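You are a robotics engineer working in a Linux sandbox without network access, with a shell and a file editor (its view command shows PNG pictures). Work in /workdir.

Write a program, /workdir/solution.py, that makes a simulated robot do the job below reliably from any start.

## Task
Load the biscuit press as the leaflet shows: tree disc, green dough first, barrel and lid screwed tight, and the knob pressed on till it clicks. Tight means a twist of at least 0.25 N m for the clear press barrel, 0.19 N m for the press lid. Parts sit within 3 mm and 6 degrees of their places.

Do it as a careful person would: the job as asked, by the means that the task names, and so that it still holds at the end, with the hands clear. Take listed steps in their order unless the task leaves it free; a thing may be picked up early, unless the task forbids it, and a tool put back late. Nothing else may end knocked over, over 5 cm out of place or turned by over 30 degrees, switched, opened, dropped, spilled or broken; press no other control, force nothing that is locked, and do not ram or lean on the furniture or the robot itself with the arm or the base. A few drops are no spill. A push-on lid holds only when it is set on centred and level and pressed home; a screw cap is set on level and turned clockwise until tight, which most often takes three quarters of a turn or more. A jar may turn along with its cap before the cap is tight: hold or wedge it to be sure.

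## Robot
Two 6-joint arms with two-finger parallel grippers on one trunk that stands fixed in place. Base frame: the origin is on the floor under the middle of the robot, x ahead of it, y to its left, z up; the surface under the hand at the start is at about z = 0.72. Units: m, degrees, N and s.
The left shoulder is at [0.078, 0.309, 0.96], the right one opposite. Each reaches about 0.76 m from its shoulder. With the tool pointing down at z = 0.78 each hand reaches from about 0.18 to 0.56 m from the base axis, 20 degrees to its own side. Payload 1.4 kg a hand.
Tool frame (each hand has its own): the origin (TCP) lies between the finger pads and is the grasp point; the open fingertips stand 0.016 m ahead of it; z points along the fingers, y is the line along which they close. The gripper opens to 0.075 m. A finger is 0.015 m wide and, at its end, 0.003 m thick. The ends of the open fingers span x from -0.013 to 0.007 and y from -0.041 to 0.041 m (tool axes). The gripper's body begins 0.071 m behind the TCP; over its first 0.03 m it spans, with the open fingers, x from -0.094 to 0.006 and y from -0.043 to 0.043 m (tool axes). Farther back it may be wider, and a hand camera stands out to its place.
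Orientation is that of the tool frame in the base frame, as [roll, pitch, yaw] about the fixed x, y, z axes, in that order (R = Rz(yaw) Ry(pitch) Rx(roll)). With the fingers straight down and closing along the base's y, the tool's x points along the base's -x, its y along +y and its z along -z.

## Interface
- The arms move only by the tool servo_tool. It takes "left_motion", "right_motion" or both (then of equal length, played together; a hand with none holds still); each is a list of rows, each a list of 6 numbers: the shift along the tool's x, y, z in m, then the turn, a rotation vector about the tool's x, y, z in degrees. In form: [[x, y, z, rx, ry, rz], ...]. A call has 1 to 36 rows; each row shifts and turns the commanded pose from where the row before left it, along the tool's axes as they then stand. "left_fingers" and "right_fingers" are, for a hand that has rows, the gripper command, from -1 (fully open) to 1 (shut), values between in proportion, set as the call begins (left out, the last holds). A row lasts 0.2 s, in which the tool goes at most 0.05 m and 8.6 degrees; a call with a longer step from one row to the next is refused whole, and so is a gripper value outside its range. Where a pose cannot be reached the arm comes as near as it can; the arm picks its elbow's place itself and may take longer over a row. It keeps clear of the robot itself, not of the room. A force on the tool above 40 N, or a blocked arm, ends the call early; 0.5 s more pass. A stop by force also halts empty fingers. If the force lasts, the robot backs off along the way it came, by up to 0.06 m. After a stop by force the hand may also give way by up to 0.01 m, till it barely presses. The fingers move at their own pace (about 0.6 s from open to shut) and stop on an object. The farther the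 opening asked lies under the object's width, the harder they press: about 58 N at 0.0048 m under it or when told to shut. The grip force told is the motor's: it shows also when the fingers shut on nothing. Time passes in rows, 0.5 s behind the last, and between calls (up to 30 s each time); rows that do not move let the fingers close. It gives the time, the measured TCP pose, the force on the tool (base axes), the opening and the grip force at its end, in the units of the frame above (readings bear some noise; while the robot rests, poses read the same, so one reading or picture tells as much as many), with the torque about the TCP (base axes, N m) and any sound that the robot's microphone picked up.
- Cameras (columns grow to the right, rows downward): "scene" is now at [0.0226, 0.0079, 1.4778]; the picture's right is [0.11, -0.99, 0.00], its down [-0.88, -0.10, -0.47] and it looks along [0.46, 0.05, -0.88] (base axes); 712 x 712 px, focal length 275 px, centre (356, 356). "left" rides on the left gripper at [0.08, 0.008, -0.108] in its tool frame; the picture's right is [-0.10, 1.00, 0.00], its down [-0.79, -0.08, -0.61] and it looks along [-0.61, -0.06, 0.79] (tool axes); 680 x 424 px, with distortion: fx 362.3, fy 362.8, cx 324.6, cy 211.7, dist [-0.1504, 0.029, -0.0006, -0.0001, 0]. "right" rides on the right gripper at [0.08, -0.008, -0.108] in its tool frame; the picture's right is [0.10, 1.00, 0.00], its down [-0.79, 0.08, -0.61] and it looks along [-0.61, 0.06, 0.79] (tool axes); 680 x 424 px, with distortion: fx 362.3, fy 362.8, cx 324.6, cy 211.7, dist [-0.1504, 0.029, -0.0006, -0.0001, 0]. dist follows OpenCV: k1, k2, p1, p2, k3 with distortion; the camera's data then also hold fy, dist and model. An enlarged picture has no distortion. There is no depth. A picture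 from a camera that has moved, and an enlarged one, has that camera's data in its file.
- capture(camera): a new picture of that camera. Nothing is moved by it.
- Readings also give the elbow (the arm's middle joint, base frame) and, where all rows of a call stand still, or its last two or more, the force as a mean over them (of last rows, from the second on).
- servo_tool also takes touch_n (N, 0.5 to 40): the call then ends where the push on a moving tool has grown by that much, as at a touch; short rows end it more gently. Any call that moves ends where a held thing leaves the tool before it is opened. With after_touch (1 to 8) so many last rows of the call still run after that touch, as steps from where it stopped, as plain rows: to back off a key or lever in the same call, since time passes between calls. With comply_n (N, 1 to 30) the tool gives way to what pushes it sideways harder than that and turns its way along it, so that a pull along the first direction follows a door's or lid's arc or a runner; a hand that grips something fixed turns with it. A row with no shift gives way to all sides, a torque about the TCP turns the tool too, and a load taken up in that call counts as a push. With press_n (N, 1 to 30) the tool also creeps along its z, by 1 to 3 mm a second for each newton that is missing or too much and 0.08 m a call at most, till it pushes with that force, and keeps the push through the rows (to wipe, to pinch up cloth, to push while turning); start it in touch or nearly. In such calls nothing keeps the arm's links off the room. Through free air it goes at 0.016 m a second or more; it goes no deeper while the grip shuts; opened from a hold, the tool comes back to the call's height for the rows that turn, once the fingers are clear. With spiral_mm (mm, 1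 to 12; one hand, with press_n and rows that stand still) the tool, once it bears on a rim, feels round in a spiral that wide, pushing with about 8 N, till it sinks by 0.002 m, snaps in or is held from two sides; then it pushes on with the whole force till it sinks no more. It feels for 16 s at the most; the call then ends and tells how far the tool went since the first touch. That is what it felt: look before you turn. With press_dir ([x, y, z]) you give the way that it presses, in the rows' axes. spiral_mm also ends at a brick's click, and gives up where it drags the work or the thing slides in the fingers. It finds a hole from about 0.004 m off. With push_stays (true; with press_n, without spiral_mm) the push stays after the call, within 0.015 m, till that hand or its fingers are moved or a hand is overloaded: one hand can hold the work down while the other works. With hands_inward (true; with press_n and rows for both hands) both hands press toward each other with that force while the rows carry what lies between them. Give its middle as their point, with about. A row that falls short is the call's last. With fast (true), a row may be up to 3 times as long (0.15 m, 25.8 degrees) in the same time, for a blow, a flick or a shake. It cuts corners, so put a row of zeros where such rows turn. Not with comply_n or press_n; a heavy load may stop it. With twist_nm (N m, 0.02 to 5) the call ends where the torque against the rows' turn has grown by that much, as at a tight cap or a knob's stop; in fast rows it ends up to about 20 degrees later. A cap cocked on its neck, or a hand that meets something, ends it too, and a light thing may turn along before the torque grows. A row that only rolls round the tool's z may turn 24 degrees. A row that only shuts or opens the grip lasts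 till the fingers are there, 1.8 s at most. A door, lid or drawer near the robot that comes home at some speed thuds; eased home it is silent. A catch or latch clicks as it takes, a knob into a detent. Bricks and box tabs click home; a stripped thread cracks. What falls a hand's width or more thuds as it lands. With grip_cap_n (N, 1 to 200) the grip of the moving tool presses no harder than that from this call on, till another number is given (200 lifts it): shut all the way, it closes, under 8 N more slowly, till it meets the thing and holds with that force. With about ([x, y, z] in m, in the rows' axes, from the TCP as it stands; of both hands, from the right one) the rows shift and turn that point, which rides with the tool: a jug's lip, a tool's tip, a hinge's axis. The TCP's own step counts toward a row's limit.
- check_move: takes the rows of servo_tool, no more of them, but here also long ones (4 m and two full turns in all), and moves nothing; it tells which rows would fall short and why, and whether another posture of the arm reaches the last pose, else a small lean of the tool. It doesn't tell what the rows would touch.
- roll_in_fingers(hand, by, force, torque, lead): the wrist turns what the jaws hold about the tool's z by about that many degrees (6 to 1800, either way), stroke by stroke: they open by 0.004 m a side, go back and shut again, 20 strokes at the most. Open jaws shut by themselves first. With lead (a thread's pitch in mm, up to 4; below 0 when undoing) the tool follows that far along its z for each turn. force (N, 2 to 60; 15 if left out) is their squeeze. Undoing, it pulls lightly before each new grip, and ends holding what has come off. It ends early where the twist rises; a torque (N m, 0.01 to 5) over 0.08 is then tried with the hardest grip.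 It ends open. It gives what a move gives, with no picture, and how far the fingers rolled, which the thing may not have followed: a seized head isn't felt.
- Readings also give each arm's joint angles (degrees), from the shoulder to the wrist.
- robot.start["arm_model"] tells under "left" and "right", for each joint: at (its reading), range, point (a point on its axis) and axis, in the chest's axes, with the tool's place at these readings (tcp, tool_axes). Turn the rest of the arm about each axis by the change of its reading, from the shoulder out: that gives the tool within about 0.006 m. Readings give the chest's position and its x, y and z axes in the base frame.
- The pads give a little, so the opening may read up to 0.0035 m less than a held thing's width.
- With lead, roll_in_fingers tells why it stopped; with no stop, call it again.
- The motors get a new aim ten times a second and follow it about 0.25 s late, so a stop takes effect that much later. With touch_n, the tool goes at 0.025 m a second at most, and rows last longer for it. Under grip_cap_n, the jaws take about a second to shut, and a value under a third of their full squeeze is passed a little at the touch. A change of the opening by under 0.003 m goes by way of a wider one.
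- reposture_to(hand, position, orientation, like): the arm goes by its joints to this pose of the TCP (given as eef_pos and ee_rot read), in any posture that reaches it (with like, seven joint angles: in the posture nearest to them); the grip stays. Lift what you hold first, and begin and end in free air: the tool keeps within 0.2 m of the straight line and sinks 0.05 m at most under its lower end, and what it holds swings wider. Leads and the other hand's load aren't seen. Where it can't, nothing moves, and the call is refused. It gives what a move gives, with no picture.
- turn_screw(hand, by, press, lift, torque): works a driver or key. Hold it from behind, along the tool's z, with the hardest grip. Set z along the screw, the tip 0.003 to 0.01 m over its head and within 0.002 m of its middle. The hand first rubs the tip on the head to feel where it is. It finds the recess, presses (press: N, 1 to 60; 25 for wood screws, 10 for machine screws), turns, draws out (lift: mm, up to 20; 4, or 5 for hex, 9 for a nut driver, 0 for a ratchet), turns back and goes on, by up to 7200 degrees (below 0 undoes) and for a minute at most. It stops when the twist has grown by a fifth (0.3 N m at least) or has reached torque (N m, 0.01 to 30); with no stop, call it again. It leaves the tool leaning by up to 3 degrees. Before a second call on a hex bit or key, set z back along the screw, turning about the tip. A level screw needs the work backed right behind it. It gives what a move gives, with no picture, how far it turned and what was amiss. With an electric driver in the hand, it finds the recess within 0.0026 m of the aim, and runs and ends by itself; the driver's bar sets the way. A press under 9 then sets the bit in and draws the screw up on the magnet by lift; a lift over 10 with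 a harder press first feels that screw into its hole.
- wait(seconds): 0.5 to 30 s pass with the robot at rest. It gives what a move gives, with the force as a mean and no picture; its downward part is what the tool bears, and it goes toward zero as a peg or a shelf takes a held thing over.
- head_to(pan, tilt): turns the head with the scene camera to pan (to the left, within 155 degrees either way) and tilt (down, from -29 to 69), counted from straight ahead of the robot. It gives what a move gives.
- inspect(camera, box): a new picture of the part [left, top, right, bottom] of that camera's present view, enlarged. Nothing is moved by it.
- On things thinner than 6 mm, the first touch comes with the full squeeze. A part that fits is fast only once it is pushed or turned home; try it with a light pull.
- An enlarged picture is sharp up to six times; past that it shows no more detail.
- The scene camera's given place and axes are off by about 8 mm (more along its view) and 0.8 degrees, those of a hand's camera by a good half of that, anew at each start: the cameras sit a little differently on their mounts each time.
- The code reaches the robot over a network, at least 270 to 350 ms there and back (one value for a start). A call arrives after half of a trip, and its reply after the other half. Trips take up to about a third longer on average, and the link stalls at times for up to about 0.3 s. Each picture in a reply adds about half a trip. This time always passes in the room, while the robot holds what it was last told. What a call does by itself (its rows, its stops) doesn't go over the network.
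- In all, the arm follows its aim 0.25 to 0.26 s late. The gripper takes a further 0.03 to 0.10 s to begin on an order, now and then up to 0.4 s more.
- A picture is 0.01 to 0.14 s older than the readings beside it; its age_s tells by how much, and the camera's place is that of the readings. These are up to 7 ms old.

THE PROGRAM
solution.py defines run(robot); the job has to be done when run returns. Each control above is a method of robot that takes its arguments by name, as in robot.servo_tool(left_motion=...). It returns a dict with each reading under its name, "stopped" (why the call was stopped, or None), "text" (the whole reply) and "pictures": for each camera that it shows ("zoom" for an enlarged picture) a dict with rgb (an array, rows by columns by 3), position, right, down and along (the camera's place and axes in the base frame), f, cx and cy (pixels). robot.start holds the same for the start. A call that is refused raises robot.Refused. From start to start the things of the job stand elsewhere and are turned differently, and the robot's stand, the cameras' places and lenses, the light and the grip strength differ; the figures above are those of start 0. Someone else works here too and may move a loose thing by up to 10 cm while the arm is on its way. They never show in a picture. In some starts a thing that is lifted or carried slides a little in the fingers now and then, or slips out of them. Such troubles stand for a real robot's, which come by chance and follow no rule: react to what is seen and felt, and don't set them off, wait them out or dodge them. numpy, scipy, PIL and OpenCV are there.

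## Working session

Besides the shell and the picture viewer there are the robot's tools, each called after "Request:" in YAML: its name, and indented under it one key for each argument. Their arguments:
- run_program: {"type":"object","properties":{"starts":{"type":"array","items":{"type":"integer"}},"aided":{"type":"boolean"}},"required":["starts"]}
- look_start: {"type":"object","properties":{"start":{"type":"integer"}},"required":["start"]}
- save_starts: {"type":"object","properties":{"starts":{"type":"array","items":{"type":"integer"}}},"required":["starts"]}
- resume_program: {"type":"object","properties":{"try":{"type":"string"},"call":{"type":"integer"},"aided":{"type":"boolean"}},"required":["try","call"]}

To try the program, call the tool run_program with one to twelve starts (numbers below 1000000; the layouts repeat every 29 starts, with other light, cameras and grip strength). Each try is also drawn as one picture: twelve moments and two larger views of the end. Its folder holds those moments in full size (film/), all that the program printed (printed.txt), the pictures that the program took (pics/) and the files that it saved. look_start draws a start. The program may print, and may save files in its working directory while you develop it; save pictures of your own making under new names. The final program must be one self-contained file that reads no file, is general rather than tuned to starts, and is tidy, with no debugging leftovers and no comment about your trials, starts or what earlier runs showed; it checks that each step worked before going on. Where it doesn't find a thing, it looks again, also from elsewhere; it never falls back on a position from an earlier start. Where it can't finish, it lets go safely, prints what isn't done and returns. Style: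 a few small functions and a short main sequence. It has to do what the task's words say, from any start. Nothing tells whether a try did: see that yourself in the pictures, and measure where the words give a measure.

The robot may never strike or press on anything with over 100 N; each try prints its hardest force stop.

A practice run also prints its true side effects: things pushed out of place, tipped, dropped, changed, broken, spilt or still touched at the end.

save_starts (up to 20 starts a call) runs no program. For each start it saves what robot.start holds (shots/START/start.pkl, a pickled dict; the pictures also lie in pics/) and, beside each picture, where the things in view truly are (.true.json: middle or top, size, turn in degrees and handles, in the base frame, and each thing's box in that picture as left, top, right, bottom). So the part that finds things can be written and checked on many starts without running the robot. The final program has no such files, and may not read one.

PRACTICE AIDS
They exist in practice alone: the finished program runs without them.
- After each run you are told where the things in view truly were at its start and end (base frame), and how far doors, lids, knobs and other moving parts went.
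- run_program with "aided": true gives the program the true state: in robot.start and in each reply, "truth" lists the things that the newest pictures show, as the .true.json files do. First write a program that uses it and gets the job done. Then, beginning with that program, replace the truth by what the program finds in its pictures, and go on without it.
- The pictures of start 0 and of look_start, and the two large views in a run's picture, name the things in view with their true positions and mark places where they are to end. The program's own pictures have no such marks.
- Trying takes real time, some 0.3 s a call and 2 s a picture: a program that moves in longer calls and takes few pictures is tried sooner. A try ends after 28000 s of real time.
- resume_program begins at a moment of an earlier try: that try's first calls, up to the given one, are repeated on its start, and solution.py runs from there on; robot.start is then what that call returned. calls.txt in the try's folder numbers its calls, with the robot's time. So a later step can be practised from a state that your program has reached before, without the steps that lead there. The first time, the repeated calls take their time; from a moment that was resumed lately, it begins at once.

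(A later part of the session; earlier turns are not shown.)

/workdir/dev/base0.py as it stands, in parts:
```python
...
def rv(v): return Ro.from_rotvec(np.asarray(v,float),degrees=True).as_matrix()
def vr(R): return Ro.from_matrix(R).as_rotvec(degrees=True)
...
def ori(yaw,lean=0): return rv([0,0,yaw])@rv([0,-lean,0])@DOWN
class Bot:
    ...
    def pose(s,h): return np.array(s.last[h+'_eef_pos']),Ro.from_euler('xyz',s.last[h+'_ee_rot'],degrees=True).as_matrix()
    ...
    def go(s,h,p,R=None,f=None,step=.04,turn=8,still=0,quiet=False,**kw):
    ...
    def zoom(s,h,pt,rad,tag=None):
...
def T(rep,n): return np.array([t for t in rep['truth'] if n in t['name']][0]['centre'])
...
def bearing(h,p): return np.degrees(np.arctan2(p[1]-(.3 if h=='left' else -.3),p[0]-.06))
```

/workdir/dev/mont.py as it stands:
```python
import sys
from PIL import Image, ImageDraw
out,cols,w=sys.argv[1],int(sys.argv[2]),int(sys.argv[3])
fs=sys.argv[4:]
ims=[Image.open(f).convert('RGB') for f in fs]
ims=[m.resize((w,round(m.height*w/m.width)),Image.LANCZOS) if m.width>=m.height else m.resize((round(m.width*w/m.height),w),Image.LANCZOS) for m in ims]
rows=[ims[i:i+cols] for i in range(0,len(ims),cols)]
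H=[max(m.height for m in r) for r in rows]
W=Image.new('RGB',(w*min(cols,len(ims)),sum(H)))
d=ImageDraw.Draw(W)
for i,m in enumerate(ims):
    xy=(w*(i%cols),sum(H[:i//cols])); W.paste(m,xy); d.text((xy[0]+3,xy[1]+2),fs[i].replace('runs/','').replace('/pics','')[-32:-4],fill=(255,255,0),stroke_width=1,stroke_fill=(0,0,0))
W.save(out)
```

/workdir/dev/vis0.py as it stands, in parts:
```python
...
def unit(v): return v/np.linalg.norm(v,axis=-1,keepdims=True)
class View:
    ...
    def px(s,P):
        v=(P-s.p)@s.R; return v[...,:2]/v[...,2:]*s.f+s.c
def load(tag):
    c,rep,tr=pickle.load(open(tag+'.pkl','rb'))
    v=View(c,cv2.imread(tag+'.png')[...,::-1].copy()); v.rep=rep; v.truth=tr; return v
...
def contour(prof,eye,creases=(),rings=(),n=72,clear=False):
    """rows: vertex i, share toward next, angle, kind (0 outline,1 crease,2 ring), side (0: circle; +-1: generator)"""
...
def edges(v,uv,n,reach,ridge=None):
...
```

View /workdir/tmp/a.png

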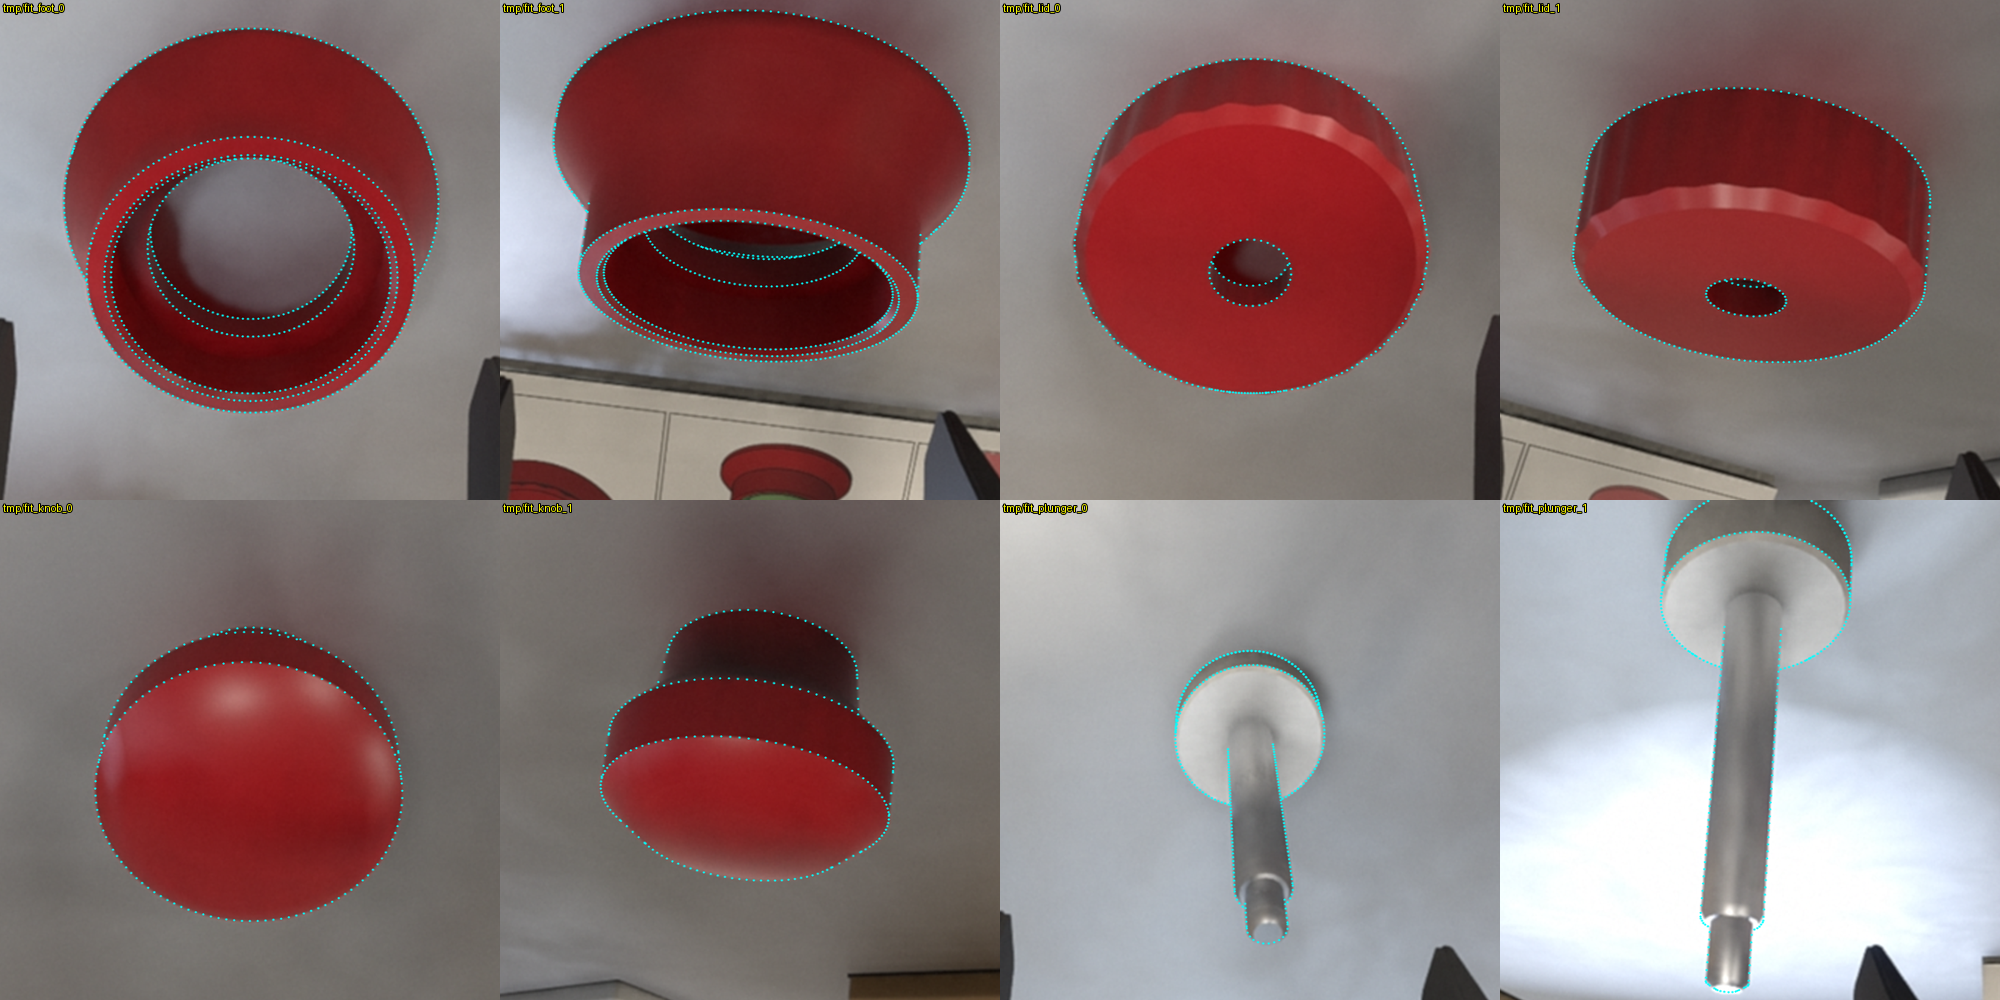

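```bash
cd /workdir; cat >> dev/base0.py <<'E'
LIM=np.array([[-148,173],[-88,118],[2,175],[-88,88],[2,178],[-118,118.]])
FL=np.array([[0,0,1],[0,1,0],[-1,0,0.]])
def fk(h,q,full=False):
    s=1 if h=='left' else -1
    R=np.eye(3); p=np.array([.06,.3*s,.96]); J=[]
    for ax,an,l in (([0,0,-s],q[0],[.02,0,0]),([0,1,0],q[1],[0,0,.264]),([0,1,0],q[2]-90,[.245,0,.06]),([0,1,0],q[3],[.074,0,0]),([0,0,s],q[4]-90,[0,0,0]),([-s,0,0],q[5],[.1663,0,-.044])):
        J.append((p,R@ax)); R=R@rv(np.array(ax)*an); p=p+R@l
    return (p,R@FL,J) if full else (p,R@FL)
def ik(h,p,R):
    s=1 if h=='left' else -1
    w=p-R@[.044,0,.1663]-[.06,.3*s,.96]; a=np.arctan2(w[1],w[0]); L=rv([0,0,-np.degrees(a)])@R@FL.T
    pitch,yaw,roll=Ro.from_matrix(L).as_euler('YZX')
    x=np.hypot(*w[:2])-.02-.074*np.cos(pitch); z=w[2]+.074*np.sin(pitch); l1,l2=.264,np.hypot(.245,.06)
    c=(x*x+z*z-l1*l1-l2*l2)/(2*l1*l2)
    if abs(c)>1: return np.full(6,np.nan)
    e=np.arccos(c); q2=np.arctan2(x,z)-np.arctan2(l2*np.sin(e),l1+l2*c); q3=e+np.arctan2(.06,.245)
    return np.degrees([-s*a,q2,q3,pitch-q2-q3+np.pi/2,s*yaw+np.pi/2,-s*roll])
def okq(q,m=4): return bool(np.all((q>LIM[:,0]+m)&(q<LIM[:,1]-m)))
def Q(rep,h): return np.delete(rep[h+'_joint angles'],2)
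E
cat > dev/e3.py <<'E'
def run(robot):
    b=Bot(robot); S=robot.start; rng=np.random.default_rng(1)
    c=T(S,'foot')
    for h,o,sg in (('right','left',1),('left','right',-1)):
        b.go(o,[.22,.55*sg,.98],ori(50*sg))
        print(ik(h,*b.pose(h)),Q(b.last,h))
        i=0
        while i<22:
            R=ori(bearing(h,c)+rng.uniform(-80,80),rng.uniform(-15,45))@rv([rng.uniform(-15,15),0,0])
            look=c+np.r_[rng.uniform(-.06,.06,2),0]; al=R@[-.42,0,.9]
            if al[2]>-.45: continue
            p=look+al*rng.uniform(.2,.27)/al[2]-R@[.08,0,-.108]
            if p[2]<.87 or p[0]<.25: continue
            p0,R0=b.cmd[h]
            if not all(okq(ik(h,p0+(p-p0)*t,R0@rv(vr(R0.T@R)*t))) for t in np.linspace(.3,1,8)): continue
            b.go(h,p,R,quiet=True); b.zoom(h,look,1,f'{h}_{i}'); i+=1
        b.go(h,[.35,-.25*sg,.95],ori(0))
E
cat dev/base0.py dev/e3.py > solution.py
```

```text
(no output)
```

Request:
run_program:
  starts: [13,42,71]
  aided: true

```text
start 13: the program ran to its end; ended at 137 s after 92 calls; force stops 0; side effects: none; picture: runs/005_start13/film.png
truly, at the start (base frame, m): biscuit press foot middle [0.408, -0.017, 0.733], turned -158.0 degrees; tree disc middle [0.335, 0.218, 0.741], turned -64.0 degrees; green dough roll middle [0.593, 0.203, 0.742], turned 1.0 degrees; cream dough roll middle [0.54, -0.038, 0.737], turned -111.0 degrees; press plunger middle [0.527, -0.168, 0.767], turned -73.0 degrees; clear press barrel middle [0.642, -0.268, 0.769], turned 179.0 degrees; press lid middle [0.238, -0.016, 0.728], turned -43.0 degrees; plunger knob middle [0.426, -0.108, 0.733], turned -98.0 degrees; star disc middle [0.369, 0.146, 0.741], turned -64.0 degrees; disc holder middle [0.335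, 0.218, 0.73], turned 26.0 degrees; heart disc middle [0.3, 0.29, 0.741], turned -64.0 degrees; dough board middle [0.552, 0.163, 0.724], turned 29.0 degrees; leaflet middle [0.756, 0.016, 0.853], turned -93.0 degrees
truly, at the end (base frame, m): biscuit press foot middle [0.408, -0.017, 0.733], turned -158.0 degrees; tree disc middle [0.335, 0.218, 0.741], turned -64.0 degrees; green dough roll middle [0.593, 0.203, 0.742], turned 1.0 degrees; cream dough roll middle [0.54, -0.038, 0.737], turned -111.0 degrees; press plunger middle [0.527, -0.168, 0.767], turned -73.0 degrees; clear press barrel middle [0.642, -0.268, 0.769], turned 179.0 degrees; press lid middle [0.238, -0.016, 0.728], turned -43.0 degrees; plunger knob middle [0.426, -0.108, 0.733], turned -98.0 degrees; heart disc middle [0.3, 0.29, 0.741], turned -64.0 degrees; disc holder middle [0.335, 0.218, 0.73], turned 26.0 degrees; star disc middle [0.369, 0.146, 0.741], turned -64.0 degrees; dough board middle [0.552, 0.163, 0.724], turned 29.0 degrees
6.4]
zoom left_0 [0, 0, 680, 424] 0.82 times; it has an f, cx and cy of its own (423, 680, 3) 295.9 323.4 210.6
zoom left_1 [0, 0, 680, 424] 0.82 times; it has an f, cx and cy of its own (423, 680, 3) 295.9 323.4 210.6
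zoom left_2 [0, 0, 680, 424] 0.82 times; it has an f, cx and cy of its own (423, 680, 3) 295.9 323.4 210.6
zoom left_3 [0, 0, 680, 424] 0.82 times; it has an f, cx and cy of its own (423, 680, 3) 295.9 323.4 210.6
zoom left_4 [0, 0, 680, 424] 0.82 times; it has an f, cx and cy of its own (423, 680, 3) 295.9 323.4 210.6
zoom left_5 [0, 0, 680, 424] 0.82 times; it has an f, cx and cy of its own (423, 680, 3) 295.9 323.4 210.6
zoom left_6 [0, 0, 680, 424] 0.82 times; it has an f, cx and cy of its own (423, 680, 3) 295.9 323.4 210.6
zoom left_7 [0, 0, 680, 424] 0.82 times; it has an f, cx and cy of its own (423, 680, 3) 295.9 323.4 210.6
zoom left_8 [0, 0, 680, 424] 0.82 times; it has an f, cx and cy of its own (423, 680, 3) 295.9 323.4 210.6
zoom left_9 [0, 0, 680, 424] 0.82 times; it has an f, cx and cy of its own (423, 680, 3) 295.9 323.4 210.6
zoom left_10 [0, 0, 680, 424] 0.82 times; it has an f, cx and cy of its own (423, 680, 3) 295.9 323.4 210.6
zoom left_11 [0, 0, 680, 424] 0.82 times; it has an f, cx and cy of its own (423, 680, 3) 295.9 323.4 210.6
zoom left_12 [0, 0, 680, 424] 0.82 times; it has an f, cx and cy of its own (423, 680, 3) 295.9 323.4 210.6
zoom left_13 [0, 0, 680, 424] 0.82 times; it has an f, cx and cy of its own (423, 680, 3) 295.9 323.4 210.6
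zoom left_14 [0, 0, 680, 424] 0.82 times; it has an f, cx and cy of its own (423, 680, 3) 295.9 323.4 210.6
zoom left_15 [0, 0, 680, 424] 0.82 times; it has an f, cx and cy of its own (423, 680, 3) 295.9 323.4 210.6
zoom left_16 [0, 0, 680, 424] 0.82 times; it has an f, cx and cy of its own (423, 680, 3) 295.9 323.4 210.6
zoom left_17 [0, 0, 680, 424] 0.82 times; it has an f, cx and cy of its own (423, 680, 3) 295.9 323.4 210.6
zoom left_18 [0, 0, 680, 424] 0.82 times; it has an f, cx and cy of its own (423, 680, 3) 295.9 323.4 210.6
zoom left_19 [0, 0, 680, 424] 0.82 times; it has an f, cx and cy of its own (423, 680, 3) 295.9 323.4 210.6
zoom left_20 [0, 0, 680, 424] 0.82 times; it has an f, cx and cy of its own (423, 680, 3) 295.9 323.4 210.6
zoom left_21 [0, 0, 680, 424] 0.82 times; it has an f, cx and cy of its own (423, 680, 3) 295.9 323.4 210.6
#93 t136.6 l p[0.3476 0.2467 0.9523] e[-2.4 -3.3  2.3] r[-0.4 -0.4  0.1] F[-1.8, -0.5, -1.9] T[-0.03, -0.06, 0.02] w0.0751 g0.1

start 42: the program ran to its end; ended at 141 s after 92 calls; force stops 0; side effects: none; picture: runs/005_start42/film.png
truly, at the start (base frame, m): biscuit press foot middle [0.408, -0.017, 0.733], turned -158.0 degrees; tree disc middle [0.335, 0.218, 0.741], turned -64.0 degrees; green dough roll middle [0.593, 0.203, 0.742], turned 1.0 degrees; cream dough roll middle [0.54, -0.038, 0.737], turned -111.0 degrees; press plunger middle [0.527, -0.168, 0.767], turned -73.0 degrees; clear press barrel middle [0.642, -0.268, 0.769], turned 179.0 degrees; press lid middle [0.238, -0.016, 0.728], turned -43.0 degrees; plunger knob middle [0.426, -0.108, 0.733], turned -98.0 degrees; star disc middle [0.369, 0.146, 0.741], turned -64.0 degrees; disc holder middle [0.335, 0.218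, 0.73], turned 26.0 degrees; heart disc middle [0.3, 0.29, 0.741], turned -64.0 degrees; dough board middle [0.552, 0.163, 0.724], turned 29.0 degrees; leaflet middle [0.756, 0.016, 0.853], turned -93.0 degrees
truly, at the end (base frame, m): biscuit press foot middle [0.408, -0.017, 0.733], turned -158.0 degrees; tree disc middle [0.335, 0.218, 0.741], turned -64.0 degrees; green dough roll middle [0.593, 0.203, 0.742], turned 1.0 degrees; cream dough roll middle [0.54, -0.038, 0.737], turned -111.0 degrees; press plunger middle [0.527, -0.168, 0.767], turned -73.0 degrees; clear press barrel middle [0.642, -0.268, 0.769], turned 179.0 degrees; press lid middle [0.238, -0.016, 0.728], turned -43.0 degrees; plunger knob middle [0.426, -0.108, 0.733], turned -98.0 degrees; heart disc middle [0.3, 0.29, 0.741], turned -64.0 degrees; disc holder middle [0.335, 0.218, 0.73], turned 26.0 degrees; star disc middle [0.369, 0.146, 0.741], turned -64.0 degrees; dough board middle [0.552, 0.163, 0.724], turned 29.0 degrees
 -6.1]
zoom left_0 [0, 0, 680, 424] 0.82 times; it has an f, cx and cy of its own (423, 680, 3) 295.9 323.4 210.6
zoom left_1 [0, 0, 680, 424] 0.82 times; it has an f, cx and cy of its own (423, 680, 3) 295.9 323.4 210.6
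zoom left_2 [0, 0, 680, 424] 0.82 times; it has an f, cx and cy of its own (423, 680, 3) 295.9 323.4 210.6
zoom left_3 [0, 0, 680, 424] 0.82 times; it has an f, cx and cy of its own (423, 680, 3) 295.9 323.4 210.6
zoom left_4 [0, 0, 680, 424] 0.82 times; it has an f, cx and cy of its own (423, 680, 3) 295.9 323.4 210.6
zoom left_5 [0, 0, 680, 424] 0.82 times; it has an f, cx and cy of its own (423, 680, 3) 295.9 323.4 210.6
zoom left_6 [0, 0, 680, 424] 0.82 times; it has an f, cx and cy of its own (423, 680, 3) 295.9 323.4 210.6
zoom left_7 [0, 0, 680, 424] 0.82 times; it has an f, cx and cy of its own (423, 680, 3) 295.9 323.4 210.6
zoom left_8 [0, 0, 680, 424] 0.82 times; it has an f, cx and cy of its own (423, 680, 3) 295.9 323.4 210.6
zoom left_9 [0, 0, 680, 424] 0.82 times; it has an f, cx and cy of its own (423, 680, 3) 295.9 323.4 210.6
zoom left_10 [0, 0, 680, 424] 0.82 times; it has an f, cx and cy of its own (423, 680, 3) 295.9 323.4 210.6
zoom left_11 [0, 0, 680, 424] 0.82 times; it has an f, cx and cy of its own (423, 680, 3) 295.9 323.4 210.6
zoom left_12 [0, 0, 680, 424] 0.82 times; it has an f, cx and cy of its own (423, 680, 3) 295.9 323.4 210.6
zoom left_13 [0, 0, 680, 424] 0.82 times; it has an f, cx and cy of its own (423, 680, 3) 295.9 323.4 210.6
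zoom left_14 [0, 0, 680, 424] 0.82 times; it has an f, cx and cy of its own (423, 680, 3) 295.9 323.4 210.6
zoom left_15 [0, 0, 680, 424] 0.82 times; it has an f, cx and cy of its own (423, 680, 3) 295.9 323.4 210.6
zoom left_16 [0, 0, 680, 424] 0.82 times; it has an f, cx and cy of its own (423, 680, 3) 295.9 323.4 210.6
zoom left_17 [0, 0, 680, 424] 0.82 times; it has an f, cx and cy of its own (423, 680, 3) 295.9 323.4 210.6
zoom left_18 [0, 0, 680, 424] 0.82 times; it has an f, cx and cy of its own (423, 680, 3) 295.9 323.4 210.6
zoom left_19 [0, 0, 680, 424] 0.82 times; it has an f, cx and cy of its own (423, 680, 3) 295.9 323.4 210.6
zoom left_20 [0, 0, 680, 424] 0.82 times; it has an f, cx and cy of its own (423, 680, 3) 295.9 323.4 210.6
zoom left_21 [0, 0, 680, 424] 0.82 times; it has an f, cx and cy of its own (423, 680, 3) 295.9 323.4 210.6
#93 t140.4 l p[0.349  0.2477 0.9505] e[-1.  -2.3  0.5] r[ 0.  -0.3  0.1] F[-3.3, 0.5, -0.9] T[-0.03, -0.01, 0.02] w0.075 g0.0

start 71: the program ran to its end; ended at 147 s after 92 calls; force stops 0; side effects: none; picture: runs/005_start71/film.png
truly, at the start (base frame, m): biscuit press foot middle [0.408, -0.017, 0.733], turned -158.0 degrees; tree disc middle [0.335, 0.218, 0.741], turned -64.0 degrees; green dough roll middle [0.593, 0.203, 0.742], turned 1.0 degrees; cream dough roll middle [0.54, -0.038, 0.737], turned -111.0 degrees; press plunger middle [0.527, -0.168, 0.767], turned -73.0 degrees; clear press barrel middle [0.642, -0.268, 0.769], turned 179.0 degrees; press lid middle [0.238, -0.016, 0.728], turned -43.0 degrees; plunger knob middle [0.426, -0.108, 0.733], turned -98.0 degrees; star disc middle [0.369, 0.146, 0.741], turned -64.0 degrees; disc holder middle [0.335, 0.218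, 0.73], turned 26.0 degrees; heart disc middle [0.3, 0.29, 0.741], turned -64.0 degrees; dough board middle [0.552, 0.163, 0.724], turned 29.0 degrees; leaflet middle [0.756, 0.016, 0.853], turned -93.0 degrees
truly, at the end (base frame, m): biscuit press foot middle [0.408, -0.017, 0.733], turned -158.0 degrees; tree disc middle [0.335, 0.218, 0.741], turned -64.0 degrees; green dough roll middle [0.593, 0.203, 0.742], turned 1.0 degrees; cream dough roll middle [0.54, -0.038, 0.737], turned -111.0 degrees; press plunger middle [0.527, -0.168, 0.767], turned -73.0 degrees; clear press barrel middle [0.642, -0.268, 0.769], turned 179.0 degrees; press lid middle [0.238, -0.016, 0.728], turned -43.0 degrees; plunger knob middle [0.426, -0.108, 0.733], turned -98.0 degrees; heart disc middle [0.3, 0.29, 0.741], turned -64.0 degrees; disc holder middle [0.335, 0.218, 0.73], turned 26.0 degrees; star disc middle [0.369, 0.146, 0.741], turned -64.0 degrees; dough board middle [0.552, 0.163, 0.724], turned 29.0 degrees
6.2]
zoom left_0 [0, 0, 680, 424] 0.82 times; it has an f, cx and cy of its own (423, 680, 3) 295.9 323.4 210.6
zoom left_1 [0, 0, 680, 424] 0.82 times; it has an f, cx and cy of its own (423, 680, 3) 295.9 323.4 210.6
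zoom left_2 [0, 0, 680, 424] 0.82 times; it has an f, cx and cy of its own (423, 680, 3) 295.9 323.4 210.6
zoom left_3 [0, 0, 680, 424] 0.82 times; it has an f, cx and cy of its own (423, 680, 3) 295.9 323.4 210.6
zoom left_4 [0, 0, 680, 424] 0.82 times; it has an f, cx and cy of its own (423, 680, 3) 295.9 323.4 210.6
zoom left_5 [0, 0, 680, 424] 0.82 times; it has an f, cx and cy of its own (423, 680, 3) 295.9 323.4 210.6
zoom left_6 [0, 0, 680, 424] 0.82 times; it has an f, cx and cy of its own (423, 680, 3) 295.9 323.4 210.6
zoom left_7 [0, 0, 680, 424] 0.82 times; it has an f, cx and cy of its own (423, 680, 3) 295.9 323.4 210.6
zoom left_8 [0, 0, 680, 424] 0.82 times; it has an f, cx and cy of its own (423, 680, 3) 295.9 323.4 210.6
zoom left_9 [0, 0, 680, 424] 0.82 times; it has an f, cx and cy of its own (423, 680, 3) 295.9 323.4 210.6
zoom left_10 [0, 0, 680, 424] 0.82 times; it has an f, cx and cy of its own (423, 680, 3) 295.9 323.4 210.6
zoom left_11 [0, 0, 680, 424] 0.82 times; it has an f, cx and cy of its own (423, 680, 3) 295.9 323.4 210.6
zoom left_12 [0, 0, 680, 424] 0.82 times; it has an f, cx and cy of its own (423, 680, 3) 295.9 323.4 210.6
zoom left_13 [0, 0, 680, 424] 0.82 times; it has an f, cx and cy of its own (423, 680, 3) 295.9 323.4 210.6
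zoom left_14 [0, 0, 680, 424] 0.82 times; it has an f, cx and cy of its own (423, 680, 3) 295.9 323.4 210.6
zoom left_15 [0, 0, 680, 424] 0.82 times; it has an f, cx and cy of its own (423, 680, 3) 295.9 323.4 210.6
zoom left_16 [0, 0, 680, 424] 0.82 times; it has an f, cx and cy of its own (423, 680, 3) 295.9 323.4 210.6
zoom left_17 [0, 0, 680, 424] 0.82 times; it has an f, cx and cy of its own (423, 680, 3) 295.9 323.4 210.6
zoom left_18 [0, 0, 680, 424] 0.82 times; it has an f, cx and cy of its own (423, 680, 3) 295.9 323.4 210.6
zoom left_19 [0, 0, 680, 424] 0.82 times; it has an f, cx and cy of its own (423, 680, 3) 295.9 323.4 210.6
zoom left_20 [0, 0, 680, 424] 0.82 times; it has an f, cx and cy of its own (423, 680, 3) 295.9 323.4 210.6
zoom left_21 [0, 0, 680, 424] 0.82 times; it has an f, cx and cy of its own (423, 680, 3) 295.9 323.4 210.6
#93 t146.4 l p[0.3479 0.2494 0.9523] e[-2.1 -0.6  2.3] r[-0.1 -0.4  0.2] F[-2.6, 0.4, -1.6] T[-0.03, -0.08, -0.04] w0.0751 g0.2
```

```bash
cd /workdir; cat >> dev/vis0.py <<'E'
PROF={
'foot':([(33,0),(36,0),(36,3),(28.5,12),(28.5,26),(25.5,26),(24.5,25),(24.5,14),(19,14),(19,8),(26,8)],(4,5),.013),
'roll':([(0,0),(17.5,0),(18.5,1),(18.5,32),(17.9,33.4),(16.5,34),(0,34)],(),.017),
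'lid':([(25,0),(27.75,0),(27.75,14.4),(25.6,16.7),(6.4,16.7),(6.4,11.3),(25,11.3)],(4,),.0083),
'knob':([(0,0),(13,0),(14.3,11),(19,13.5),(19,21),(13.7,25.25),(0,25.5)],(),.013),
'plunger':([(0,0),(20,0),(20,10),(19,11),(6,11),(6,80),(4,80),(4,92.8),(2,94),(0,94)],(3,),.047),
'disc':([(0,0),(23.5,0),(23.5,2.5),(0,2.5)],(),.001),
}
PROF={k:(np.array(v[0])/1e3,)+v[1:] for k,v in PROF.items()}
E
cat > dev/bundle.py <<'E'
import sys; sys.path.insert(0,'dev')
from vis0 import *
from base0 import *
from scipy.optimize import least_squares
def pts(v,objs):
    out=[]
    for k,(kind,c) in enumerate(objs):
        if (c-v.p)@v.R[:,2]<.08: continue
        rows,P,N,_=contour(PROF[kind][0],v.p-c,PROF[kind][1],n=40); P=P+c
        uv=v.px(P); n=unit(v.px(P+N*1e-4)-uv); ok=(uv>4).all(1)&(uv<[676,419]).all(1)
        out.append(np.c_[P,uv,n,np.full(len(P),k)][ok])
    return np.vstack(out)
def solve(v,objs,reaches):
    for reach in reaches:
        A=pts(v,objs); P,uv,n=A[:,:3],A[:,3:5],A[:,5:7]; d,g=edges(v,uv,n,reach); ok=g>10
        q=uv+d[:,None]*n; p0,R0=v.p.copy(),v.R.copy()
        def res(x):
            v.p=p0+x[:3]; v.R=rv(x[3:])@R0; return ((v.px(P)-q)*n).sum(1)[ok]
        r=least_squares(res,np.zeros(6),loss='cauchy',f_scale=reach/6,x_scale='jac'); e=res(r.x)
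    k=A[ok,7][abs(e)<.5].astype(int); v.cnt=np.bincount(k,minlength=len(objs)); v.D=P[ok],q[ok],n[ok],A[ok,7].astype(int)
for D in sys.argv[1:]:
    V=[load(f'{D}/{h}_{i}') for h in ('left','right') for i in range(22)]
    tr={t['name']:t for v in V for t in v.truth}
    objs=[(n.split()[-1],np.r_[t['centre'][:2],.74 if 'disc' in n else .72]) for n,t in tr.items() if n.split()[-1] in PROF and not t['tilt']]
    for v in V:
        v.p0,v.R0=v.p.copy(),v.R.copy()
        gx,gy=[cv2.Sobel(cv2.GaussianBlur(v.img/(v.img.sum(2,keepdims=True)+30)*400,(0,0),2.5),-1,*d) for d in ((1,0),(0,1))]
        A=pts(v,objs); S=0
        for u,m in zip(A[::2,3:5],A[::2,5:7]): S=S+np.minimum(np.linalg.norm(cv2.getRectSubPix(gx,(81,81),tuple(u))*m[0]+cv2.getRectSubPix(gy,(81,81),tuple(u))*m[1],axis=2),60)
        j=np.array(np.unravel_index(S.argmax(),S.shape)[::-1])-40; u=A[:,3:5].mean(0)
        a,b=[unit(np.r_[(w-v.c)/v.f,1]) for w in (u,u+j)]; v.R=v.R@rv(np.degrees(np.cross(b,a)))
        solve(v,objs,[14,10,8,5,3,2])
    for it in range(3):
        G=[v for v in V if (v.cnt>25).sum()>=3]
        H=np.eye(2*len(objs))*1e6; g=np.zeros(2*len(objs))
        for v in G:
            P,q,n,k=v.D; f=lambda P:((v.px(P)-q)*n).sum(1); e=f(P); w=1/np.sqrt(1+(e/.4)**2)
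            Jp=np.array([(f(P+d*1e-6)-e)/1e-6 for d in np.eye(3)]).T; Jc=np.c_[Jp,np.cross(P-v.p,Jp)]*w[:,None]
            Jo=np.zeros((len(P),len(objs),2)); Jo[np.arange(len(P)),k]=Jp[:,:2]; Jo=Jo.reshape(len(P),-1)*w[:,None]
            Jo-=Jc@np.linalg.lstsq(Jc,Jo,rcond=None)[0]; H+=Jo.T@Jo; g+=Jo.T@(e*w)
        dx=-np.linalg.solve(H,g).reshape(-1,2)
        objs=[(k,c+np.r_[d,0]) for (k,c),d in zip(objs,dx)]
        for v in V: solve(v,objs,[2])
    out=[dict(h=h,i=i,p=v.p,R=v.R,p0=v.p0,R0=v.R0,cnt=v.cnt,rep={k:x for k,x in v.rep.items() if k!='truth'}) for v,(h,i) in zip(V,[(h,i) for h in ('left','right') for i in range(22)])]
    pickle.dump(out,open('tmp/bundle_'+D.split('start')[-1]+'.pkl','wb')); print(D,[int((v.cnt>25).sum()) for v in V])
E
time python3 dev/bundle.py runs/005_start{13,42,71}
cat > dev/kinfit.py <<'E'
import sys; sys.path.insert(0,'dev')
from base0 import *
from scipy.optimize import least_squares
for s in (13,42,71):
  O=pickle.load(open(f'tmp/bundle_{s}.pkl','rb'))
  for h in ('left','right'):
    A=[o for o in O if o['h']==h]
    for o in A:
        o['tp']=np.array(o['rep'][h+'_eef_pos']); o['tR']=Ro.from_euler('xyz',o['rep'][h+'_ee_rot'],degrees=True).as_matrix(); o['q']=ik(h,o['tp'],o['tR'])
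    for a,b in zip(A,A[1:]): b['dq']=b['q']-a['q']
    A=[o for o in A[1:] if (o['cnt']>25).sum()>=3]
    mp=np.mean([o['tR'].T@(o['p0']-o['tp']) for o in A],0); mR=Ro.from_matrix([o['tR'].T@o['R0'] for o in A]).mean().as_matrix()
    if s==13:
      for o in A[:10]:
        R=o['R']@mR.T; p=o['p']-R@mp
        print(o['q'].round(0),((p-o['tp'])*1e3).round(1),vr(o['tR'].T@R).round(1),(ik(h,p,R)-o['q']).round(1))
    def grav(q):
        p,R,J=fk(h,q,True); ms=[(1.,(J[1][0]+J[2][0])/2,2),(1.,(J[2][0]+J[3][0])/2,3),(.4,J[4][0],4),(.4,p-R@[.044,0,.15],5),(.5,p-R@[.044,0,.09],6)]
        return np.array([sum(np.cross(c-J[j][0],[0,0,-9.8*m])@J[j][1] for m,c,k in ms if k>j) for j in range(6)])
    for o in A: o['g']=grav(o['q'])
    for name,w in (('off',(0,0)),('off+grav',(1,0)),('off+grav+play',(1,1))):
        def res(x):
            r=[]
            for o in A:
                p,R=fk(h,o['q']+x[:6]+w[0]*x[12:18]*o['g']+w[1]*x[18:24]*np.sign(o['dq']))
                r.append(np.r_[(p+R@x[6:9]/1e3-(o['p']-o['R']@mR.T@mp))*1e3,vr(R@rv(x[9:12])@mR@o['R'].T)*4])
            return np.r_[np.ravel(r),x*.1]
        r=least_squares(res,np.zeros(24),loss='soft_l1'); e=r.fun[:-24].reshape(-1,6)/[1,1,1,4,4,4]
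        print(s,h,len(A),name,'res',(1.48*np.median(abs(e),0)).round(2),'off',r.x[:6].round(1),'mount',r.x[6:12].round(1),*(['g',r.x[12:18].round(2)] if w[0] else []),*(['play',r.x[18:].round(2)] if w[1] else []))
E
python3 dev/kinfit.py
```

```text
runs/005_start13 [4, 4, 4, 4, 5, 4, 5, 3, 6, 4, 3, 5, 5, 5, 4, 5, 4, 3, 6, 5, 4, 6, 6, 5, 7, 5, 6, 6, 7, 5, 4, 6, 6, 5, 6, 6, 6, 6, 6, 4, 5, 3, 4, 5]
runs/005_start42 [5, 4, 3, 4, 5, 4, 4, 4, 6, 4, 3, 5, 6, 5, 5, 4, 4, 4, 6, 5, 4, 6, 8, 6, 5, 8, 6, 6, 7, 5, 4, 6, 6, 6, 6, 7, 4, 5, 5, 4, 4, 3, 5, 6]
runs/005_start71 [6, 4, 4, 4, 5, 5, 5, 4, 6, 4, 3, 5, 6, 5, 4, 5, 4, 4, 5, 5, 4, 6, 6, 5, 5, 6, 6, 5, 5, 5, 5, 5, 5, 6, 5, 6, 4, 5, 5, 4, 4, 3, 5, 6]
[35. 30. 87. 55. 87. 27.] [ 6.2  6.7 -6.6] [-2.8  0.6 -1.8] [-0.5  2.2 -2.   1.7  2.2  1.2]
[ 40.  39.  75.  53.  87. -15.] [ 6.4  3.3 -5.6] [-1.7  2.7 -1.8] [-0.2  3.3 -4.4  3.2  2.3  1.6]
[42. 29. 89. 52. 88.  5.] [ 6.1  4.7 -6.3] [-2.6  1.9 -1.8] [-0.3  2.6 -2.6  2.1  2.4  1.5]
[ 27.   8. 107.  53.  71. -42.] [ 1.5  0.1 -6.2] [-0.7  2.7 -2.1] [ 0.9  2.1 -1.3  0.6  2.4  2.4]
[ 34.  41.  70.  63.  74. -67.] [ 1.6  0.6 -4.9] [ 0.3  2.9 -2.4] [ 0.7  2.4 -3.1  2.   2.5  2.7]
[ 16. -13. 130.  42.  65. -65.] [ 0.4 -0.3 -7.5] [ 0.7  2.3 -2.2] [ 1.2  2.1 -0.5 -0.3  2.2  2.7]
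[44. 41. 72. 67. 89. 52.] [ 8.4  8.9 -8.9] [-2.7 -1.  -1.9] [-0.8  1.6 -0.9  0.7  2.5  1.2]
[ 20.  -7. 131.  27.  69. -16.] [ 3.1  1.2 -7.2] [-1.4  2.3 -2.1] [ 0.5  2.5 -1.4  0.6  2.2  1.9]
[ 29.  42.  64.  79.  77. -77.] [ 2.1  0.8 -3.8] [ 0.5  2.2 -2. ] [ 0.5  2.2 -2.6  1.4  2.   2.3]
[28. 29. 94. 46. 79.  7.] [ 4.   2.9 -6.6] [-2.4  1.6 -1.7] [ 0.1  2.5 -2.6  2.   2.2  1.5]
13 left 21 off res [2.06 1.06 1.46 0.2  0.17 0.18] off [ 0.1  0.7 -0.5  1.3  2.1  0.3] mount [-5.4  1.5  4.7 -0.2  0.3 -1.5]
13 left 21 off+grav res [1.3  0.68 1.34 0.32 0.2  0.19] off [ 0.   1.3 -3.7  1.1  2.1  0.3] mount [-4.5  1.6  3.9 -0.3  0.5 -1.5] g [ 0.   -0.06  0.7  -0.09 -3.2   0.  ]
13 left 21 off+grav+play res [0.64 0.51 1.16 0.28 0.17 0.1 ] off [ 0.1  1.3 -4.5  1.2  2.1  0.3] mount [-4.9  1.4  3.2 -0.3  0.4 -1.4] g [-0.   -0.04  0.87 -0.73 -2.01  0.  ] play [-0.17  0.01  0.14 -0.05 -0.01 -0.04]
[ 56.  14. 107.  45. 101.  15.] [ 1.2 -6.3 -8.4] [ 0.   0.7 -1.3] [-0.7  0.3  1.6 -1.3 -0.3 -1.9]
[ 45.  24.  99.  53.  99. -41.] [ 0.3 -4.2 -7.2] [-0.5  0.3 -1.1] [-0.5  0.4  1.2 -1.1 -0.2 -1.5]
[-18.   5. 108.  76.  56. -97.] [ 1.9  0.6 -3.3] [ 0.2 -0.8 -0.8] [-0.3  0.3  0.6 -0.8 -0.8 -1.1]
[ 15.  18.  96.  56.  68. -59.] [ 0.3 -0.9 -4.7] [-0.5 -0.1 -0.7] [-0.2  0.5  0.4 -0.4 -0.3 -1.2]
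[ 29.  19. 106.  35.  85.  14.] [ 0.8 -3.5 -6.3] [-0.2  1.  -1. ] [-0.6  1.1 -0.1 -0.  -0.6 -1.6]
[ 52.  -2. 121.  37.  99.  23.] [ 0.1 -4.5 -8.5] [ 0.1  0.8 -1.5] [-0.5  0.5  1.3 -1.1 -0.4 -1.9]
[41. 60. 35. 82. 94. 31.] [ 0.9 -3.5 -7. ] [ 0.1  1.2 -1.3] [-0.4  1.5 -1.1  0.7 -0.5 -1.7]
[ 21.  52.  51.  77.  71. -63.] [ 0.5 -0.5 -4.9] [-0.6  0.2 -0.8] [-0.1  0.8 -0.3  0.2 -0.1 -1. ]
[ 42.  24. 101.  39.  92. -52.] [ 1.1 -4.3 -7.8] [-0.7  0.5 -1.2] [-0.5  0.8  0.7 -0.6 -0.2 -1.7]
[ 51.  19.  97.  51. 103.  54.] [ 0.4 -5.6 -8.2] [ 0.6  0.8 -1.3] [-0.7  0.5  1.1 -0.8 -0.4 -1.8]
13 right 21 off res [0.44 0.81 1.54 0.17 0.18 0.13] off [-0.4  0.1  0.8 -0.3 -0.5 -1.2] mount [-0.3 -1.2  3.2  0.1  0.1 -0.3]
13 right 21 off+grav res [0.78 0.93 1.66 0.17 0.22 0.18] off [-0.4 -0.1 -0.3 -0.3 -0.4 -1.1] mount [ 0.2 -1.   3.8  0.1  0.2 -0.4] g [ 0.    0.02  0.22  0.35 -1.02  0.  ]
13 right 21 off+grav+play res [0.7  0.61 1.53 0.15 0.18 0.09] off [-0.4 -0.   0.4 -0.4 -0.4 -1.1] mount [ 0.3 -0.9  3.4  0.1  0.2 -0.4] g [ 0.    0.01  0.09  0.46 -1.29  0.  ] play [-0.08 -0.05 -0.07 -0.03 -0.05 -0.11]
42 left 21 off res [1.66 1.11 1.41 0.33 0.21 0.23] off [ 0.   0.8 -0.7  1.6  2.   1.3] mount [-0.9 -0.7 -3.3 -0.3 -0.1 -0.7]
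42 left 21 off+grav res [0.99 0.9  1.01 0.3  0.3  0.21] off [ 0.   1.2 -4.3  1.7  2.   1.2] mount [-0.1 -0.5 -2.8 -0.4 -0.  -0.8] g [-0.   -0.04  0.73  0.22 -1.8   0.  ]
42 left 21 off+grav+play res [0.89 0.74 0.86 0.24 0.18 0.13] off [ 0.   1.3 -4.8  1.8  2.   1.3] mount [-0.3 -0.5 -3.3 -0.3 -0.1 -0.8] g [-0.   -0.04  0.83 -0.62 -0.98 -0.  ] play [-0.14  0.08  0.17 -0.09  0.   -0.05]
42 right 21 off res [0.66 0.82 1.51 0.21 0.16 0.17] off [-0.3  0.1  1.  -0.4 -0.4 -1.2] mount [  2.9  -1.2 -14.7  -0.3  -0.2  -0.2]
42 right 21 off+grav res [0.74 0.78 1.53 0.19 0.13 0.14] off [-0.3  0.   0.3 -0.4 -0.4 -1.1] mount [  3.4  -1.  -14.   -0.4  -0.1  -0.3] g [-0.    0.01  0.13  0.42 -0.89  0.  ]
42 right 21 off+grav+play res [0.61 0.49 1.43 0.21 0.18 0.1 ] off [-0.3  0.2  0.6 -0.6 -0.3 -1. ] mount [  3.5  -0.9 -14.7  -0.4  -0.1  -0.3] g [-0.   -0.    0.06  0.5  -1.32 -0.  ] play [-0.1  -0.04 -0.07 -0.   -0.08 -0.1 ]
71 left 21 off res [2.   1.22 1.49 0.34 0.19 0.17] off [ 0.1  0.8 -0.6  1.4  2.1  1.4] mount [-1.5 -1.1 -2.2  0.1  0.1 -0.5]
71 left 21 off+grav res [1.08 0.93 1.39 0.35 0.22 0.18] off [ 0.1  1.3 -3.6  1.2  2.1  1.3] mount [-0.7 -0.9 -2.7  0.   0.3 -0.6] g [-0.   -0.04  0.65  0.   -2.95  0.  ]
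71 left 21 off+grav+play res [0.43 0.72 1.22 0.35 0.2  0.13] off [ 0.1  1.2 -4.1  1.6  2.1  1.3] mount [-0.7 -1.  -2.2  0.1  0.1 -0.5] g [-0.   -0.02  0.69 -0.56 -1.57  0.  ] play [-0.13  0.07  0.23 -0.03  0.01 -0.04]
71 right 21 off res [0.65 0.83 1.9  0.19 0.16 0.1 ] off [-0.3 -0.   1.  -0.4 -0.4 -0.1] mount [-4.1  1.5 -7.1  0.2  0.  -1.3]
71 right 21 off+grav res [0.64 0.82 1.88 0.16 0.1  0.11] off [-0.3 -0.1  0.9 -0.4 -0.4 -0.1] mount [-3.4  1.7 -6.3  0.2  0.1 -1.4] g [-0.    0.01 -0.03  0.57 -1.02  0.  ]
71 right 21 off+grav+play res [0.72 0.44 1.81 0.15 0.1  0.11] off [-0.3 -0.1  1.3 -0.5 -0.4 -0.1] mount [-3.4  1.7 -6.8  0.2  0.1 -1.4] g [-0.    0.01 -0.1   0.6  -1.26  0.  ] play [-0.09 -0.04 -0.05 -0.03 -0.08 -0.11]
real	0m32.184s
user	0m29.125s
sys	0m0.872s
```

```bash
cd /workdir; cat >> dev/base0.py <<'E'
import builtins,os
if not os.path.exists('dev/base0.py') or 'solution' in __name__:
    def print(*a,**k):
        with open('log.txt','a') as f: builtins.print(*a,file=f)
E
cat > dev/e4.py <<'E'
def run(robot):
    print(__name__,os.getcwd())
    b=Bot(robot)
    b.go('left',[.38,.12,.93],ori(0))
    b.go('right',[.38,-.10,.95],ori(90,55))
    for tag,R,f in (('side',ori(0),-1),('sidec',ori(0),1),('front',ori(-90),-1),('frontc',ori(-90),1)):
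        b.go('left',[.38,.12,.90],R,f=f,still=3); p,_=b.pose('left')
        b.zoom('right',p+[0,0,.1],.16,tag+'_all')
        b.go('left',[.38,.12,.945],R); p,_=b.pose('left')
        b.zoom('right',p+[0,0,.015],.04,tag+'_tip')
    b.go('right',[.38,-.20,.90],ori(0))
    for h in ('left','right'):
        for f in (-1,0,.8):
            b.go(h,b.cmd[h][0],f=f,still=3); p,R=b.pose(h); b.zoom(h,p,.045,f'{h}_f{f}')
E
cat dev/base0.py dev/e4.py > solution.py
```

```text
(no output)
```

Request:
run_program:
  starts: [13]

```text
start 13: the program ran to its end; ended at 41 s after 31 calls; force stops 0; side effects: none; picture: runs/006_start13/film.png
truly, at the start (base frame, m): biscuit press foot middle [0.408, -0.017, 0.733], turned -158.0 degrees; tree disc middle [0.335, 0.218, 0.741], turned -64.0 degrees; green dough roll middle [0.593, 0.203, 0.742], turned 1.0 degrees; cream dough roll middle [0.54, -0.038, 0.737], turned -111.0 degrees; press plunger middle [0.527, -0.168, 0.767], turned -73.0 degrees; clear press barrel middle [0.642, -0.268, 0.769], turned 179.0 degrees; press lid middle [0.238, -0.016, 0.728], turned -43.0 degrees; plunger knob middle [0.426, -0.108, 0.733], turned -98.0 degrees; star disc middle [0.369, 0.146, 0.741], turned -64.0 degrees; disc holder middle [0.335, 0.218, 0.73], turned 26.0 degrees; heart disc middle [0.3, 0.29, 0.741], turned -64.0 degrees; dough board middle [0.552, 0.163, 0.724], turned 29.0 degrees; leaflet middle [0.756, 0.016, 0.853], turned -93.0 degrees
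truly, at the end (base frame, m): biscuit press foot middle [0.408, -0.017, 0.733], turned -158.0 degrees; tree disc middle [0.335, 0.218, 0.741], turned -64.0 degrees; green dough roll middle [0.593, 0.203, 0.742], turned 1.0 degrees; cream dough roll middle [0.54, -0.038, 0.737], turned -111.0 degrees; press plunger middle [0.527, -0.168, 0.767], turned -73.0 degrees; clear press barrel middle [0.642, -0.268, 0.769], turned 179.0 degrees; press lid middle [0.238, -0.016, 0.728], turned -43.0 degrees; plunger knob middle [0.426, -0.108, 0.733], turned -98.0 degrees; star disc middle [0.369, 0.146, 0.741], turned -64.0 degrees; disc holder middle [0.335, 0.218, 0.73], turned 26.0 degrees; heart disc middle [0.3, 0.29, 0.741], turned -64.0 degrees; dough board middle [0.552, 0.163, 0.724], turned 29.0 degrees; leaflet middle [0.756, 0.016, 0.853], turned -93.0 degrees
```

```bash
cd /workdir; D=$(ls -d runs/* | tail -1); cut -c1-170 $D/log.txt | head -24;  python3 dev/mont.py tmp/a.png 3 680 $D/{side_all,front_all,frontc_all,sidec_tip,front_tip,frontc_tip,right_f-1,right_f0,right_f0.8}.png
```

```text
<run_path> /workdir/runs/006_start13
#2 t1.1 l p[0.3797 0.1211 0.9311] e[-0.3  1.1  1.1] r[-0.1 -0.8 -0. ] F[-3.3, 1.8, -1.6] T[0.05, 0.0, -0.05] w0.0751 g0.0 
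#3 t4.5 r p[ 0.3772 -0.1     0.9477] e[-2.8  0.  -2.3] r[-0.3  0.1 -0.3] F[-1.5, -0.7, -0.9] T[0.0, 0.04, 0.02] w0.0751 g0.1 
#4 t6.1 l p[0.3801 0.1212 0.9071] e[0.1 1.2 7.1] r[-0.1 -0.9 -0. ] F[1.0, 0.5, 0.5] T[0.0, -0.01, 0.0] w0.0751 g0.2 
zoom side_all [144, 96, 468, 420] 1.21 times; it has an f, cx and cy of its own (423, 680, 3) 436.7 366.1 147.0
#6 t7.9 l p[0.3784 0.1217 0.9421] e[-1.6  1.7 -2.9] r[ 0.4  0.1 -0.1] F[-1.8, 1.4, -0.7] T[-0.02, -0.02, 0.0] w0.0751 g0.1 
zoom side_tip [270, 167, 352, 248] 5.20 times; it has an f, cx and cy of its own (423, 680, 3) 1885.6 411.2 233.6
#8 t10.3 l p[0.3792 0.1219 0.9063] e[-0.8  1.9  6.3] r[-0.1 -0.6 -0. ] F[0.3, -0.1, 0.3] T[0.0, 0.01, 0.0] w0.0 g39.0 
zoom sidec_all [145, 95, 468, 419] 1.21 times; it has an f, cx and cy of its own (423, 680, 3) 437.1 365.3 148.3
#10 t12.2 l p[0.3791 0.1216 0.9441] e[-0.9  1.6 -0.9] r[ 0.2 -0.  -0. ] F[-2.9, 1.1, -0.7] T[-0.04, -0.09, -0.02] w0.0 g38.4 
zoom sidec_tip [270, 169, 352, 250] 5.21 times; it has an f, cx and cy of its own (423, 680, 3) 1888.0 411.3 223.1
#12 t16.6 l p[0.3808 0.1212 0.898 ] e[ 0.8  1.2 -2. ] r[0.5 0.7 0.5] F[1.5, -0.9, 0.0] T[0.02, 0.02, 0.02] w0.0745 g0.0 
zoom front_all [144, 87, 468, 411] 1.21 times; it has an f, cx and cy of its own (423, 680, 3) 438.2 366.0 159.4
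#14 t18.5 l p[0.379  0.1214 0.9383] e[-1.   1.4 -6.7] r[0.6 0.8 0.4] F[-0.2, 0.7, -0.9] T[-0.05, -0.02, -0.01] w0.0745 g0.1 
zoom front_tip [271, 163, 352, 244] 5.20 times; it has an f, cx and cy of its own (423, 680, 3) 1885.6 408.8 254.5
#16 t20.9 l p[0.3803 0.1198 0.905 ] e[ 0.3 -0.2  5. ] r[-0.2 -0.3  0.3] F[0.8, 0.2, 1.4] T[-0.03, 0.01, -0.01] w0.0 g43.5 
zoom frontc_all [144, 93, 469, 418] 1.20 times; it has an f, cx and cy of its own (423, 680, 3) 435.7 365.3 150.6
#18 t22.7 l p[0.3786 0.1224 0.9371] e[-1.4  2.4 -7.9] r[0.6 0.9 0.4] F[-0.1, -0.4, -1.6] T[-0.04, -0.02, 0.01] w0.0 g43.7 
zoom frontc_tip [272, 161, 353, 243] 5.15 times; it has an f, cx and cy of its own (423, 680, 3) 1864.4 402.7 261.6
#20 t26.7 r p[ 0.3789 -0.2003  0.901 ] e[-1.1 -0.3  1. ] r[ 0.4 -0.3  0.7] F[-3.7, 0.4, -1.0] T[0.06, 0.01, 0.04] w0.0751 g0.1 
#21 t28.7 l p[0.3791 0.121  0.94  ] e[-0.9  1.  -5. ] r[0.5 0.7 0.1] F[0.9, -0.1, -0.5] T[-0.03, -0.03, -0.02] w0.0751 g0.0 
zoom left_f-1 [203, 83, 445, 325] 1.69 times; it has an f, cx and cy of its own (423, 680, 3) 613.0 340.9 225.4
#23 t31.1 l p[0.3791 0.1211 0.9409] e[-0.9  1.1 -4.1] r[0.5 0.7 0.2] F[0.1, -0.3, -0.8] T[-0.01, -0.03, 0.01] w0.0381 g0.0 
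zoom left_f0 [203, 83, 445, 325] 1.69 times; it has an f, cx and cy of its own (423, 680, 3) 613.0 340.9 225.4
```

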